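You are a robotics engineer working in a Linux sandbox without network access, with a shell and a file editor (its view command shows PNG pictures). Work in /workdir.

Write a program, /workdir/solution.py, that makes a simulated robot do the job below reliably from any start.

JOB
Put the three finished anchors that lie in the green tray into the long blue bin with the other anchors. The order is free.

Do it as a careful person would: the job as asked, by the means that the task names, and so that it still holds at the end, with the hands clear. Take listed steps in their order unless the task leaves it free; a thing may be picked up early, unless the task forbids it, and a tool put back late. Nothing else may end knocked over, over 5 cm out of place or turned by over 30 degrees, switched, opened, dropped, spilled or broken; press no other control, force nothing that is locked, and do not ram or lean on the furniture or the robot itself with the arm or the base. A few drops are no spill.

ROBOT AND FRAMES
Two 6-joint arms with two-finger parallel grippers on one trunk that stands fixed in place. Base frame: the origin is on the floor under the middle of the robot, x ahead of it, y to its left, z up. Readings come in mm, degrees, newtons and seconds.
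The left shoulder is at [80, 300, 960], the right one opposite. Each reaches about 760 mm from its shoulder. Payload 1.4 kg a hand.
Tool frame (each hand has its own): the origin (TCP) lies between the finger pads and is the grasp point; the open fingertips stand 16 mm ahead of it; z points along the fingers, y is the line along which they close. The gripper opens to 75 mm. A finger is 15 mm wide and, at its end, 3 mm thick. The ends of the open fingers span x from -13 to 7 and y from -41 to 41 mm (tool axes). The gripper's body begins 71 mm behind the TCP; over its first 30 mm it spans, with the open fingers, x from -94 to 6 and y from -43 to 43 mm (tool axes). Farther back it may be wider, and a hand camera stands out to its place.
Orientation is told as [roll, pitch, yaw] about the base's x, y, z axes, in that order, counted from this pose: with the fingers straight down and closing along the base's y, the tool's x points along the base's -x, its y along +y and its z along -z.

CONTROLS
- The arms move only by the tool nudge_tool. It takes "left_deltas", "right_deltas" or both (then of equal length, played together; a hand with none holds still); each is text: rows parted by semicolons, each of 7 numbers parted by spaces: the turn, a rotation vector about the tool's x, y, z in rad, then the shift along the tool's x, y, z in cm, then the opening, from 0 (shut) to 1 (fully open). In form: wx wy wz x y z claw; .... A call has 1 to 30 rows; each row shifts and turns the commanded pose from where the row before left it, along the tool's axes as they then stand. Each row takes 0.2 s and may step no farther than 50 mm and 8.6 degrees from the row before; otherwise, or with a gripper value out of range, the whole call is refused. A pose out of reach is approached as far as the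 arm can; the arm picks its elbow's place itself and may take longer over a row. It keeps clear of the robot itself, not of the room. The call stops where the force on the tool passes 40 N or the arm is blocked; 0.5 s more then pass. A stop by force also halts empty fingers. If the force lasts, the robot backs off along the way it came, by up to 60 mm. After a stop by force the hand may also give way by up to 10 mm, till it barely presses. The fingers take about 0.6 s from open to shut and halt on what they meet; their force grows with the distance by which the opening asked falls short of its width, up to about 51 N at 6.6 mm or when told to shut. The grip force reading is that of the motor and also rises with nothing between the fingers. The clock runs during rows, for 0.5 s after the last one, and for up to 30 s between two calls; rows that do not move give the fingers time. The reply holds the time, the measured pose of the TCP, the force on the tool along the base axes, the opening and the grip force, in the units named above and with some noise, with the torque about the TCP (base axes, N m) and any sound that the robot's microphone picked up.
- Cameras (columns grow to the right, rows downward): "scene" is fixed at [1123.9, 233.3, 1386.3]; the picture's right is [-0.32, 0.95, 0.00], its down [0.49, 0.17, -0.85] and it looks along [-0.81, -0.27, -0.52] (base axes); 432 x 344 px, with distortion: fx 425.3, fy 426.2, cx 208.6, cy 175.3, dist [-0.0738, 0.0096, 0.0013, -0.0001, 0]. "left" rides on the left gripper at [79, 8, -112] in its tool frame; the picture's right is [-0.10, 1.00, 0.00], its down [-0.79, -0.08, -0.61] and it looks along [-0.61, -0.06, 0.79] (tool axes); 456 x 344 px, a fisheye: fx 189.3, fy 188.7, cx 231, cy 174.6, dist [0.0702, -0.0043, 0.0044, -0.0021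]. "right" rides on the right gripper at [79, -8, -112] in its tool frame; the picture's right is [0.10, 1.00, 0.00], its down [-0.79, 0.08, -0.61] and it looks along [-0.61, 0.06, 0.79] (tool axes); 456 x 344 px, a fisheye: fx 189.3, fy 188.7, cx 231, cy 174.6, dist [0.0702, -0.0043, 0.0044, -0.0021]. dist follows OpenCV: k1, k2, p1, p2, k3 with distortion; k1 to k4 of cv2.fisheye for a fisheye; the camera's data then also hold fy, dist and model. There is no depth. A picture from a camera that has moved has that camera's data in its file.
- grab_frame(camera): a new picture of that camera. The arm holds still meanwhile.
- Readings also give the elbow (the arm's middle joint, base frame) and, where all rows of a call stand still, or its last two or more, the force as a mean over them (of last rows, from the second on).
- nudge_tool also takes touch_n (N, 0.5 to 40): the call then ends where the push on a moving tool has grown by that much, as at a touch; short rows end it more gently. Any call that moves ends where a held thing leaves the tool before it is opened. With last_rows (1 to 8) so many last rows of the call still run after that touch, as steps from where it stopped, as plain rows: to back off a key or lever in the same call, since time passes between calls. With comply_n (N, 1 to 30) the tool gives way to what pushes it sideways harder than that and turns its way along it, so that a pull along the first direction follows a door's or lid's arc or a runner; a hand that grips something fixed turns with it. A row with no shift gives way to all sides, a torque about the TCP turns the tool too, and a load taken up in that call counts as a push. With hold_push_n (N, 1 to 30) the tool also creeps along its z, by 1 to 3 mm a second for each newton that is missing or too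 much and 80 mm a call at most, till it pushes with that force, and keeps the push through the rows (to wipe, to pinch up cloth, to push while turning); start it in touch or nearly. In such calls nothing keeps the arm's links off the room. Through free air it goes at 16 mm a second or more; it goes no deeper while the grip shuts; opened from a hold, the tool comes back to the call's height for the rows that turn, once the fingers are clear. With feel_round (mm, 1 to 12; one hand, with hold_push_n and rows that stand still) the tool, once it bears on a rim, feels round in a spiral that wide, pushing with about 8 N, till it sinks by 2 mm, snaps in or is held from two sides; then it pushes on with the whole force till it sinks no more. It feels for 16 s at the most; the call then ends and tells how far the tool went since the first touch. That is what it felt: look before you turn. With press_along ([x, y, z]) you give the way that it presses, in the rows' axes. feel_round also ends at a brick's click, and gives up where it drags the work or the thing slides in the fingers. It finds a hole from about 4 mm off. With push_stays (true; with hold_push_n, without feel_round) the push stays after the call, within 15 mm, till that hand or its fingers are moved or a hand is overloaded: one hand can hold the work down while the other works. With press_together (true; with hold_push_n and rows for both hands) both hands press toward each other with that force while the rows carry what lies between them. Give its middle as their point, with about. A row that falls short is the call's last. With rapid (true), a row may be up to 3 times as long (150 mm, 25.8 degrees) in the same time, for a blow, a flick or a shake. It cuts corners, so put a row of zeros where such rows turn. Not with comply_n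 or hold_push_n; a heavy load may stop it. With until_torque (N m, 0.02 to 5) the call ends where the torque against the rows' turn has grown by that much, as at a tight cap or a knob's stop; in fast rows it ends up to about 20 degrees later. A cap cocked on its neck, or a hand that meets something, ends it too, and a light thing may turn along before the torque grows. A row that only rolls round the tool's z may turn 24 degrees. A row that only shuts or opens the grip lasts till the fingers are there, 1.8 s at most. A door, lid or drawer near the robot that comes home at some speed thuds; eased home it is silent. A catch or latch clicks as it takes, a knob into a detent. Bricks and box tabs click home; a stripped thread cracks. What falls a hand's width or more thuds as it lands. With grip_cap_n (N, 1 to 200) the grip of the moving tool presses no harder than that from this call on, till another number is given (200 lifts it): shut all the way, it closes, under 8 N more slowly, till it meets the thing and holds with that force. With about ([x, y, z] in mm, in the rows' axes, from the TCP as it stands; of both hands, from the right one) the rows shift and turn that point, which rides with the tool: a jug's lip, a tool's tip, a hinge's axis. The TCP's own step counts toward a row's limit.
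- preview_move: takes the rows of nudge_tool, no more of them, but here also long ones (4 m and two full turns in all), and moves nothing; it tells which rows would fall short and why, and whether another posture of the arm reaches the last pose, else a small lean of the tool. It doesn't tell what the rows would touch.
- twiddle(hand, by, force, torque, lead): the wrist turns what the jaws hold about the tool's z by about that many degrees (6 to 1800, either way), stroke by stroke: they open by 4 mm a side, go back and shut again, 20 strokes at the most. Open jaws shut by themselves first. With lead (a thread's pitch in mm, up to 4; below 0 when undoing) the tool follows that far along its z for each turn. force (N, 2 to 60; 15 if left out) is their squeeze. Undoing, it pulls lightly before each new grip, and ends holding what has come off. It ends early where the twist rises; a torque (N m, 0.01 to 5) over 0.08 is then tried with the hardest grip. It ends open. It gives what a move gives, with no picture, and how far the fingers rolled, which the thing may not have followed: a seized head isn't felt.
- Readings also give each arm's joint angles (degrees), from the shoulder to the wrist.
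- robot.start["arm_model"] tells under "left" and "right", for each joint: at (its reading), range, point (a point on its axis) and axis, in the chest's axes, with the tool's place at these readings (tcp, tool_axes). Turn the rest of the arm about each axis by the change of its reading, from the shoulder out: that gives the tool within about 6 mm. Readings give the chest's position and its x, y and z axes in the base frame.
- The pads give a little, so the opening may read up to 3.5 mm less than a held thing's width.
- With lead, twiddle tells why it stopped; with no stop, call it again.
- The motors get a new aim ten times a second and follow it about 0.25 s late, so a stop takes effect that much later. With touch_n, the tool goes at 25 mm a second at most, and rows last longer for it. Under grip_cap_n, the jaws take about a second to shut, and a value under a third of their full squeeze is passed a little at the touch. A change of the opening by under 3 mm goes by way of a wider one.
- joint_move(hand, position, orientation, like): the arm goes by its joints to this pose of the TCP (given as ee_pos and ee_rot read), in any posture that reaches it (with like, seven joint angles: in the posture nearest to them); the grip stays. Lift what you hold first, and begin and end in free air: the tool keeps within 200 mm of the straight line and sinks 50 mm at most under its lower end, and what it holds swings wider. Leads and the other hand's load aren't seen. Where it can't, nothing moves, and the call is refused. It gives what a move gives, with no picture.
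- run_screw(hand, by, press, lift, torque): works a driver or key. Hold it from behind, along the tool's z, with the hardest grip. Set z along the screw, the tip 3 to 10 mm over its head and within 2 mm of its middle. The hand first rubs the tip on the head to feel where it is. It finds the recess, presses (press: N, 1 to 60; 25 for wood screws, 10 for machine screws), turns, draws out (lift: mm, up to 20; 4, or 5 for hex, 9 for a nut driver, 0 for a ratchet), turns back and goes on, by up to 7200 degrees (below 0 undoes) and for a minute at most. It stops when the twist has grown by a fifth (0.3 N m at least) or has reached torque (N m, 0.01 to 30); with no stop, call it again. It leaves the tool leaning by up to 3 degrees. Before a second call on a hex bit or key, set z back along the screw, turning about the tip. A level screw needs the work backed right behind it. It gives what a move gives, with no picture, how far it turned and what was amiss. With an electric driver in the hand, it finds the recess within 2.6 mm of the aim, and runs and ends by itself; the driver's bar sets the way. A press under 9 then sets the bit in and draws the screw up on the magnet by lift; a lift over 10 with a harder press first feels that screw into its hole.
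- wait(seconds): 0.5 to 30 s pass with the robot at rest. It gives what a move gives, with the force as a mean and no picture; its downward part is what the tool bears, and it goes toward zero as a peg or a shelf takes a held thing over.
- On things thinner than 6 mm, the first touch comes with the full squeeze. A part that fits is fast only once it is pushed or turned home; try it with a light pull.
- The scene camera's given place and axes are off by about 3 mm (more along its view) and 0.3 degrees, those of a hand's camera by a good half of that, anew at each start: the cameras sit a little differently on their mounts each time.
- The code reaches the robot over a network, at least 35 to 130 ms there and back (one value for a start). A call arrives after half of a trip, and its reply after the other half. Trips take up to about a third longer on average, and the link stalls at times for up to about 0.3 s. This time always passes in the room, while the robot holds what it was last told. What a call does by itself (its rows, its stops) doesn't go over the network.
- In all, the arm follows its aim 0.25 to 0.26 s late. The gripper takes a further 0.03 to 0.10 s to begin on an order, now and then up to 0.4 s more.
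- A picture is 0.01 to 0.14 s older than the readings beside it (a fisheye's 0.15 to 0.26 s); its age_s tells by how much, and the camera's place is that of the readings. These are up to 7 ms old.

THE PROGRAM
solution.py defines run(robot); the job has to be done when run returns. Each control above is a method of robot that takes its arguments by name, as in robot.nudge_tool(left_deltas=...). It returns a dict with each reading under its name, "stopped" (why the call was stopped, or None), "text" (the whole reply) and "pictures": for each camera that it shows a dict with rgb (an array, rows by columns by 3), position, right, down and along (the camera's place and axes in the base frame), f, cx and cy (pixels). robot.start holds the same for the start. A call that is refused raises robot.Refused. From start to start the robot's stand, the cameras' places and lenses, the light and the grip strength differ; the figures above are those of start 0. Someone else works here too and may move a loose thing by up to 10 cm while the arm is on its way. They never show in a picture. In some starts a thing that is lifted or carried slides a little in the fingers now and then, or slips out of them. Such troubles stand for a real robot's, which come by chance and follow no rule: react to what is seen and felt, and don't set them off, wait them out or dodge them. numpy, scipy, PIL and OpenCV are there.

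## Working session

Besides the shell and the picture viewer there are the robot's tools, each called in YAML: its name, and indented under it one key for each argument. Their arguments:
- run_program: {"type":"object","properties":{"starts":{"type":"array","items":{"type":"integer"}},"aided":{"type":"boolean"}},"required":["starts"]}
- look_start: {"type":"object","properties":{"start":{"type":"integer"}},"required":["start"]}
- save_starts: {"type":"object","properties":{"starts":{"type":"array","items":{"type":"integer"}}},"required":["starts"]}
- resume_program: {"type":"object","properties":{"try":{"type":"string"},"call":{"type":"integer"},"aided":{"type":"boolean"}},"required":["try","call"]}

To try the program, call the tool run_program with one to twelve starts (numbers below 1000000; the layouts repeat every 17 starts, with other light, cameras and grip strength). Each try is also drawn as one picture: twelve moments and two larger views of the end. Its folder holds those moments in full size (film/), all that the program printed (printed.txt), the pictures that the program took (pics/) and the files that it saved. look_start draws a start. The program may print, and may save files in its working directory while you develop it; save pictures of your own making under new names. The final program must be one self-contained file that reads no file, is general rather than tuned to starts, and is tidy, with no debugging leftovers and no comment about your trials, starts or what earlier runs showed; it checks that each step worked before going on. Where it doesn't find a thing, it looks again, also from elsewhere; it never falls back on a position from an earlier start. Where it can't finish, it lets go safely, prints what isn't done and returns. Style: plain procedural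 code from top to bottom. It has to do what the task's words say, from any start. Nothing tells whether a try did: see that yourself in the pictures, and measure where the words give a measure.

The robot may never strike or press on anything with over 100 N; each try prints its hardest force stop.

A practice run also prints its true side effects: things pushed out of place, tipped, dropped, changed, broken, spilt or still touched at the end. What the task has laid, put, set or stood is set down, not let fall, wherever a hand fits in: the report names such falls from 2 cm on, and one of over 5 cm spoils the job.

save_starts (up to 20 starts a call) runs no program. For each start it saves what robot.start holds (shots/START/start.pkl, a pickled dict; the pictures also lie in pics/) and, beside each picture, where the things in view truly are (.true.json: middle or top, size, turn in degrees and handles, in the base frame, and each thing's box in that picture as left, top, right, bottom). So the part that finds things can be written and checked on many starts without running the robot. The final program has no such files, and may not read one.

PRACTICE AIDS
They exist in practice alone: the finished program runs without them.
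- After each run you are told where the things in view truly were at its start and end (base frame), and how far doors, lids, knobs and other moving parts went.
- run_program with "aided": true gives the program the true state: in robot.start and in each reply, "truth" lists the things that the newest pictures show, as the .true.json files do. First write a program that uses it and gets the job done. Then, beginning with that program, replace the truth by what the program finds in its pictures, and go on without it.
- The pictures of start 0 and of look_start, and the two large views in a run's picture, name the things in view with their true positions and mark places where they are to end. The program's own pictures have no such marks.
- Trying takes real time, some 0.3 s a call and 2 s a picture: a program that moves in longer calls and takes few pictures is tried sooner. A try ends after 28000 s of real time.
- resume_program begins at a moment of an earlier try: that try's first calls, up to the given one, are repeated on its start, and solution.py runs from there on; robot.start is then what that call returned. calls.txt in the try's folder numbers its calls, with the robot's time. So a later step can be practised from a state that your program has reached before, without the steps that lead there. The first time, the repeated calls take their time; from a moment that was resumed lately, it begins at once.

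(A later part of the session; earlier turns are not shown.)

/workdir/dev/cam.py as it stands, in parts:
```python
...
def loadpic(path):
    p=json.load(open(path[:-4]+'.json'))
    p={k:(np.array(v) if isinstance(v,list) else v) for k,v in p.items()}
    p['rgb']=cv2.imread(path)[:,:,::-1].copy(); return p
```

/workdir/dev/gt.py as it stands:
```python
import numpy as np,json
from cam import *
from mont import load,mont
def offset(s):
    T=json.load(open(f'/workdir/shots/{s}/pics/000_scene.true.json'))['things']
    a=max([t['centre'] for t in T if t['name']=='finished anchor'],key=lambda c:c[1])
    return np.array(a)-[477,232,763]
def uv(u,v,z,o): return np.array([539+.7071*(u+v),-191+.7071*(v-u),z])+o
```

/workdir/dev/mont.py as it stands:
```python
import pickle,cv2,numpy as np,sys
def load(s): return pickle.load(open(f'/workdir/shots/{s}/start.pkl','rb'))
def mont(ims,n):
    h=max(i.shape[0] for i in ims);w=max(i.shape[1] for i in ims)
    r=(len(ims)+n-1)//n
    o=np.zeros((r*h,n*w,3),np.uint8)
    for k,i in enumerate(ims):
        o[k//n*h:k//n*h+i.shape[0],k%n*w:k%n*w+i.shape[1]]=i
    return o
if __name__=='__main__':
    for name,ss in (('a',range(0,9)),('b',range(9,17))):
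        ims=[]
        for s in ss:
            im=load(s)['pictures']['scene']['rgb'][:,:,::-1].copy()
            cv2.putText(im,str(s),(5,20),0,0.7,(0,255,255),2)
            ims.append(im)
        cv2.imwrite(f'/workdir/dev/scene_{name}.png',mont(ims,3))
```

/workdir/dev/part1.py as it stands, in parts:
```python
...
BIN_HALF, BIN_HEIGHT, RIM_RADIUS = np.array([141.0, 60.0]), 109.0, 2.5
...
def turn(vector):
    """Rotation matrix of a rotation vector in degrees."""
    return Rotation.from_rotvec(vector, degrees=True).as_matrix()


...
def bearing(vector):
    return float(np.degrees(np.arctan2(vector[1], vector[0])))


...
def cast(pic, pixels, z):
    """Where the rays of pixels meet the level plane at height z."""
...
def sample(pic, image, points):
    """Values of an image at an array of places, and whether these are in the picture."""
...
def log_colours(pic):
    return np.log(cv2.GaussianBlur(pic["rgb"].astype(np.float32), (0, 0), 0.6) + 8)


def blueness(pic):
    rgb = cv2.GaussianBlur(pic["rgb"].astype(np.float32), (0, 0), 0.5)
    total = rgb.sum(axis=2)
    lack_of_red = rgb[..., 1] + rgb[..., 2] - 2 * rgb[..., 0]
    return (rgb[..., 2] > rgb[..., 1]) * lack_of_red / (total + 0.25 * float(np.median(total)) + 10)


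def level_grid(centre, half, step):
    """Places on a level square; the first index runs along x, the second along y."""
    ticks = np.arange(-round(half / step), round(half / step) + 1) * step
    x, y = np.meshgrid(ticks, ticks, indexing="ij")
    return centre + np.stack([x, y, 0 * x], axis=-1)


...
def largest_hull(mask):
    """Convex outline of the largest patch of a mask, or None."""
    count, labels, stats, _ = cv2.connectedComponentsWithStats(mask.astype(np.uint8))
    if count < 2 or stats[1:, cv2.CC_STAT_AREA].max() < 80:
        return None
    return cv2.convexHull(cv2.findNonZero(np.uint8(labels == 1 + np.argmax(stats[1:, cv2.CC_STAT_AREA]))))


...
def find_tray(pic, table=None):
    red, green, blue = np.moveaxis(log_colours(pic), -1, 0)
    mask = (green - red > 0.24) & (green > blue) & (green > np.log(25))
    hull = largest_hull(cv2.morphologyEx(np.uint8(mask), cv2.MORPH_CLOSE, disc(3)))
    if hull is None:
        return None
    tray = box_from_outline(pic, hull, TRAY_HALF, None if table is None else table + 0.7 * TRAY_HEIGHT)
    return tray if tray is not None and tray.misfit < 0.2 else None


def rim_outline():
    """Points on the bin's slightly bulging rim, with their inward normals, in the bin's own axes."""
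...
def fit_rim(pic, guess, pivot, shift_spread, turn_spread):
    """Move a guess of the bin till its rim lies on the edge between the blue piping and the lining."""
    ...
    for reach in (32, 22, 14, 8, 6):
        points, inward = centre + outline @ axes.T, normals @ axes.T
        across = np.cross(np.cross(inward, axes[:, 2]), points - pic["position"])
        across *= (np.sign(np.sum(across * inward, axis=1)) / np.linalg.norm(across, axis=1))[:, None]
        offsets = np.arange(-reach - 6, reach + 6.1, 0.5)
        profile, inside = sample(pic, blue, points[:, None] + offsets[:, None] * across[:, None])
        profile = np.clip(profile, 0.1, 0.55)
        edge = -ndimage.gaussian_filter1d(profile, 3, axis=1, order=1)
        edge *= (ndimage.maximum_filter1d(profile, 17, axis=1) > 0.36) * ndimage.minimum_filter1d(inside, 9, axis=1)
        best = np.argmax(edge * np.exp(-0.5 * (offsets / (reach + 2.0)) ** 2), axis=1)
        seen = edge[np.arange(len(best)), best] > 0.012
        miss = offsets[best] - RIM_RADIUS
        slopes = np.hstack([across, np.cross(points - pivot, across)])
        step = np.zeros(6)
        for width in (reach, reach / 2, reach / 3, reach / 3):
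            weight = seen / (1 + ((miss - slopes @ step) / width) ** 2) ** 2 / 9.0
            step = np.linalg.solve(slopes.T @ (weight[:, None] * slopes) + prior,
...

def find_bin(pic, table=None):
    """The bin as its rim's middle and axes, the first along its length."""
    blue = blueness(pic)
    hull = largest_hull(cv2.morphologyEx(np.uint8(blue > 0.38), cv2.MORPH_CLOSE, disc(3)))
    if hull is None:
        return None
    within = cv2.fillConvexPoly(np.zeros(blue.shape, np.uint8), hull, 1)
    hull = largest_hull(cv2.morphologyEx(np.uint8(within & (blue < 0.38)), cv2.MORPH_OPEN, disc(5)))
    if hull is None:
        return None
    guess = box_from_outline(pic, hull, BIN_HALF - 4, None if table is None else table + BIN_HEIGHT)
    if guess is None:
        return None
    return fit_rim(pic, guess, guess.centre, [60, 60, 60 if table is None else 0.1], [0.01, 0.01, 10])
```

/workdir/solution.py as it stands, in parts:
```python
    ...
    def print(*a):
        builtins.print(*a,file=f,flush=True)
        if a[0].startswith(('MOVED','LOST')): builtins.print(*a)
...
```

```bash
cd /workdir/dev && python - <<'EOF'
s=open('part1.py').read()
i=s.index('def find_bin(')
s=s[:i]+'''def find_bin(pic, table, height_spread=0.1):
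    """The bin as its rim's middle and axes, the first along its length."""
    blue = blueness(pic)
    hull = largest_hull(blue > 0.42)
    if hull is None:
        return None
    step = 4.0
    places = level_grid(cast(pic, hull.mean(axis=0), table + BIN_HEIGHT)[0], 320, step)
    view, inside = sample(pic, np.clip(blue, 0.15, 0.5), places)
    view = cv2.GaussianBlur(np.where(inside, view, np.float32(0.25)), (0, 0), 1.0)
    outline, normals = rim_outline()
    best, guess = 0.06, None
    for yaw in range(-90, 90, 4):
        axes = turn([0, 0, yaw])
        kernel = np.zeros((81, 81), np.float32)
        for inset, weight in ((0, 1.0), (14, -1.0)):
            cells = np.rint((outline + inset * normals) @ axes.T / step).astype(int) + 40
            np.add.at(kernel, (cells[:, 0], cells[:, 1]), weight / len(outline))
        score = cv2.filter2D(view, -1, kernel)
        peak = np.unravel_index(np.argmax(score), score.shape)
        if score[peak] > best:
            best, guess = score[peak], SimpleNamespace(centre=places[peak], axes=axes)
    if guess is None:
        return None
    return fit_rim(pic, guess, guess.centre, [40, 40, height_spread], [0.01, 0.01, 10])
'''
s=s.replace("axis=1) > 0.36)","axis=1) > 0.3)")
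s=s.replace("TRAY_HALF, None if table","TRAY_HALF + 2.5, None if table")
open('part1.py','w').write(s)
EOF
cat > t6.py <<'EOF'
import gt, numpy as np, part1 as S,time
from mont import load
np.set_printoptions(suppress=True,precision=1,linewidth=200)
for s in list(range(34))+[45,46,50]:
    o=gt.offset(s); p=load(s)['pictures']['scene']
    t=S.find_tray(p); tb=t.centre[2]-.7*16
    t0=time.process_time()
    b=S.find_bin(p,tb,30); t1=time.process_time()-t0; b2=S.find_bin(p,750)
    f=lambda x,c: None if x is None else '%s %.0f %s'%((x.centre-o-c).round().astype(int),S.bearing(x.axes[:,0]),getattr(x,'support',None) or round(x.misfit,2))
    print(s,f(b,[539,-191,859]),'|',f(b2,[539,-191,859]),'|',f(t,[516,191,761]),round(t1,2))
EOF
python t6.py
```

```text
0 [-2  0 -2] -46 68 | [0 1 0] -46 68 | [-3  0 -3] -45 0.01 0.26
1 [-6 -3  5] -45 68 | [-11  -4   0] -45 67 | [-6 -3  6] -45 0.01 0.25
2 [-5  4 -5] -45 68 | [-3  1  0] -45 66 | [ 0  6 -3] -45 0.01 0.26
3 [-8  2  2] -45 67 | [-9  2  0] -44 67 | [-16   8 -13] -45 0.01 0.29
4 [-9 -5 -3] -44 64 | [-6 -6  0] -44 65 | [-7 -3 -2] -45 0.02 0.26
5 [-10  -2  -8] -44 56 | [-3 -6  0] -45 61 | [-7  0 -6] -44 0.01 0.26
6 [-1 -4 -4] -46 66 | [ 4 -2  0] -46 66 | [ -9  -2 -13] -45 0.01 0.26
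7 [-12  -3  -4] -45 64 | [-10  -2   0] -45 64 | [-17   3 -19] -45 0.0 0.26
8 [0 4 1] -46 68 | [0 4 0] -46 68 | [-2  4 -4] -45 0.0 0.26
9 [-9 -2 -4] -45 67 | [-3 -2  0] -45 66 | [ 1 -5  1] -45 0.03 0.26
10 [4 1 1] -45 66 | [3 1 0] -45 67 | [7 1 3] -45 0.02 0.25
11 [ 3 -2  0] -45 58 | [ 4 -2  0] -45 60 | [ -1  -1 -11] -45 0.01 0.26
12 [-4 -7  3] -46 66 | [-5 -9  0] -46 66 | [-11  -6 -10] -45 0.01 0.29
13 [16  0 11] -45 67 | [3 0 0] -45 68 | [ 0  3 -1] -45 0.02 0.26
14 [-3  1  5] -46 68 | [-10  -2   0] -45 67 | [1 0 8] -45 0.0 0.25
15 [3 2 2] -45 67 | [0 2 0] -45 66 | [2 1 2] -45 0.01 0.24
16 [-8  4  1] -45 65 | [-9  5  0] -45 68 | [ 1 -1 12] -45 0.02 0.25
17 [16  3  8] -45 58 | [7 3 0] -45 58 | [-10   9 -11] -45 0.01 0.25
18 [-5  3 -2] -45 68 | [-4  4  0] -45 68 | [-11   2 -11] -45 0.0 0.25
19 [-7 -2  4] -45 67 | [-12  -5   0] -46 66 | [-1 -2  8] -45 0.01 0.24
20 [19 -6  8] -45 65 | [ 9 -8  0] -45 66 | [  9 -10   2] -45 0.01 0.24
21 [-3 -2 -2] -45 66 | [-2 -1  0] -45 66 | [ -8  -1 -11] -45 0.0 0.26
22 [ 2 -2  1] -45 66 | [ 1 -2  0] -45 66 | [ -5   1 -12] -45 0.01 0.3
23 [-3 -2 -1] -45 68 | [-2 -2  0] -45 68 | [-4  3 -7] -45 0.01 0.26
24 [ -5  -8 -10] -45 64 | [ 1 -2  0] -45 64 | [-4 -3 -6] -45 0.01 0.25
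25 [ 7 -2  2] -46 67 | [ 5 -3  0] -46 67 | [ 7 -1  0] -45 0.0 0.25
26 [-4 -5 -4] -45 67 | [-2 -4  0] -45 68 | [-14  -1 -17] -45 0.01 0.26
27 [ -6   0 -10] -45 68 | [1 1 0] -45 66 | [ -5   4 -14] -45 0.01 0.23
28 [ 0  0 -1] -44 67 | [0 1 0] -44 66 | [-4  6 -9] -45 0.01 0.23
29 [-8  0 -3] -45 65 | [-6  1  0] -45 66 | [-13   4 -16] -45 0.01 0.26
30 [-1 -3  0] -45 62 | [-1 -3  0] -45 62 | [-10  -3 -16] -45 0.01 0.27
31 [-2 -2 -9] -45 68 | [ 4 -7  0] -45 68 | [ 3  3 -9] -45 0.02 0.3
32 [-2 -2 -5] -45 67 | [0 1 0] -46 68 | [ -8   0 -18] -45 0.01 0.27
33 [-8 -6 -3] -45 65 | [-5 -7  0] -45 68 | [-6 -6 -3] -45 0.02 0.26
45 [-7  4 -2] -45 67 | [-4  4  0] -45 67 | [2 2 5] -45 0.02 0.25
46 [18 -9 16] -45 65 | [ -1 -12   0] -45 64 | [  1 -11   5] -45 0.01 0.24
50 [-3 -9  4] -45 68 | [ -8 -12   0] -45 68 | [-7 -7  0] -45 0.0 0.25
```

```bash
cd /workdir/dev && sed -i 's/TRAY_HALF + 2.5/TRAY_HALF + 1.7/' part1.py && cat > t7.py <<'EOF'
import pickle,glob,cv2,numpy as np
from mont import mont
D=pickle.load(open('../runs/006_start8/D.pkl','rb'))
print([(d[0],d[1]) for d in D])
print(D[0][3][:2]); print(D[0][4])
ims=[]
for s in (8,10,13):
    D=pickle.load(open(f'../runs/006_start{s}/D.pkl','rb'))
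    for k in (0,1,2):
        im=D[k][2]['rgb'][:,:,::-1].copy(); cv2.putText(im,f'{s} {D[k][0]}',(3,15),0,.5,(0,255,255),1); ims.append(im)
cv2.imwrite('v.png',mont(ims,3))
EOF
python t7.py
```

```text
[('high', 'left'), ('hover', 'left'), ('hover', 'left'), ('lift', 'left'), ('up', 'left'), ('over', 'left'), ('down', 'left'), ('left', 'left'), ('back', 'left'), ('back', 'scene'), ('high', 'left'), ('hover', 'left'), ('hover', 'left'), ('lift', 'left'), ('up', 'left'), ('over', 'left'), ('down', 'left'), ('left', 'left'), ('back', 'left'), ('back', 'scene'), ('high', 'left'), ('hover', 'left'), ('hover', 'left'), ('lift', 'left'), ('up', 'left'), ('over', 'left'), ('down', 'left'), ('left', 'left'), ('back', 'left'), ('back', 'scene')]
[{'name': 'finished anchor', 'centre': [513.0, 197.0, 763.0], 'size': [21.0, 21.0, 75.0], 'yaw': -134.0, 'tilt': 87, 'foot_top_z': [748.0, 778.0]}, {'name': 'finished anchor', 'centre': [552.0, 156.0, 763.0], 'size': [21.0, 21.0, 75.0], 'yaw': 45.0, 'tilt': 86, 'foot_top_z': [750.0, 776.0]}]
{'stopped': None, 'clock': 3.6, 'left_ee_pos': [510.3, 200.8, 855.6], 'left_ee_rot': [0.1, -14.8, -44.4], 'left_contact_force': [-9.1, 2.1, -0.7], 'left_ft_torque': [0.04, 0.01, 0.01], 'left_gripper_width': 45.1, 'left_finger_force': 0.1, 'left_joint angles': [12.5, 42.6, 0.0, 73.7, 51.1, 82.3, -31.1], 'left_elbow': [253.4, 254.7, 1155.9], 'right_ee_pos': [332.8, -401.7, 927.0], 'right_ee_rot': [-0.1, -0.2, -0.2], 'right_contact_force': [2.6, -2.3, 0.8], 'right_ft_torque': [-0.06, -0.04, -0.02], 'right_gripper_width': 74.8, 'right_finger_force': 0.1, 'right_joint angles': [-17.8, 14.1, 0.0, 100.8, 64.9, 90.0, -17.6], 'right_elbow': [140.6, -325.4, 1212.2], "left joints allow a turn about the tool's z of": [80.0, -150.0], 'chest position': [-0.1, -0.1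, 960.0], 'chest axes': [[1.0, 0.0, 0.0], [0.0, 1.0, 0.0], [0.0, 0.0, 1.0]]}
```

View /workdir/dev/v.png

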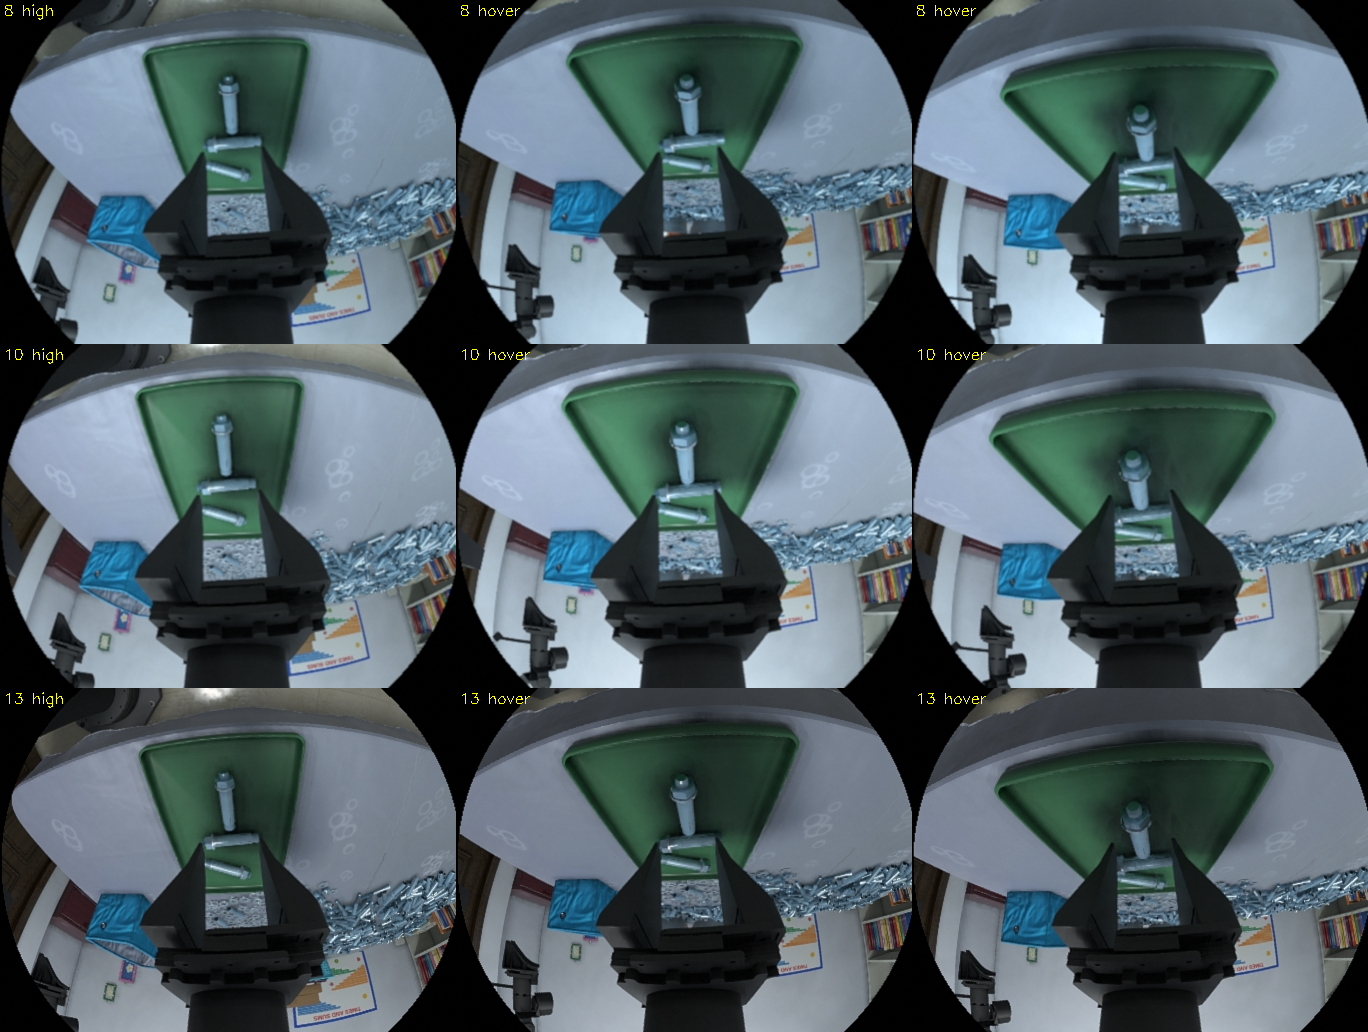

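```bash
cd /workdir/dev && cat > t8.py <<'EOF'
import pickle,glob,cv2,numpy as np, part1 as S
from mont import mont,load
from cam import loadpic
from scipy import ndimage
items=[]
for s,k in ((8,0),(13,1),(7,10),(11,20)):
    D=pickle.load(open(f'../runs/006_start{s}/D.pkl','rb'))
    r=D[k][4]; items.append((D[k][2],np.array([*r['left_ee_pos'][:2],763])))
for n in ('027_left','030_scene','033_right','036_right'):
    items.append((loadpic(f'../runs/003_start0/pics/{n}.png'),np.array([420,20,761.])))
items.append((load(7)['pictures']['scene'],np.array([516,191,763.])))
cols=[]
for p,c in items:
    g=S.level_grid(c,110,1.5)
    v,ins=S.sample(p,S.log_colours(p),g)
    rgb,_=S.sample(p,p['rgb'],g)
    a=v[...,1]-v[...,0]; b=v[...,2]-v[...,1]; l=v[...,1]
    def sh(x,k):
        x=x-cv2.medianBlur(np.uint8(np.clip((x-np.median(x))*100+128,0,255)),35)/100.+1.28-np.median(x)
        return cv2.cvtColor(np.uint8(np.clip(128+x*k,0,255)),cv2.COLOR_GRAY2BGR)
    cols.append([rgb[:,:,::-1],sh(a,500),sh(b,500),sh(a+b,500),sh(l,150)])
cv2.imwrite('v.png',mont([cols[j][i] for i in range(5) for j in range(len(cols))],len(cols)))
EOF
python t8.py
```

```text
(no output)
```

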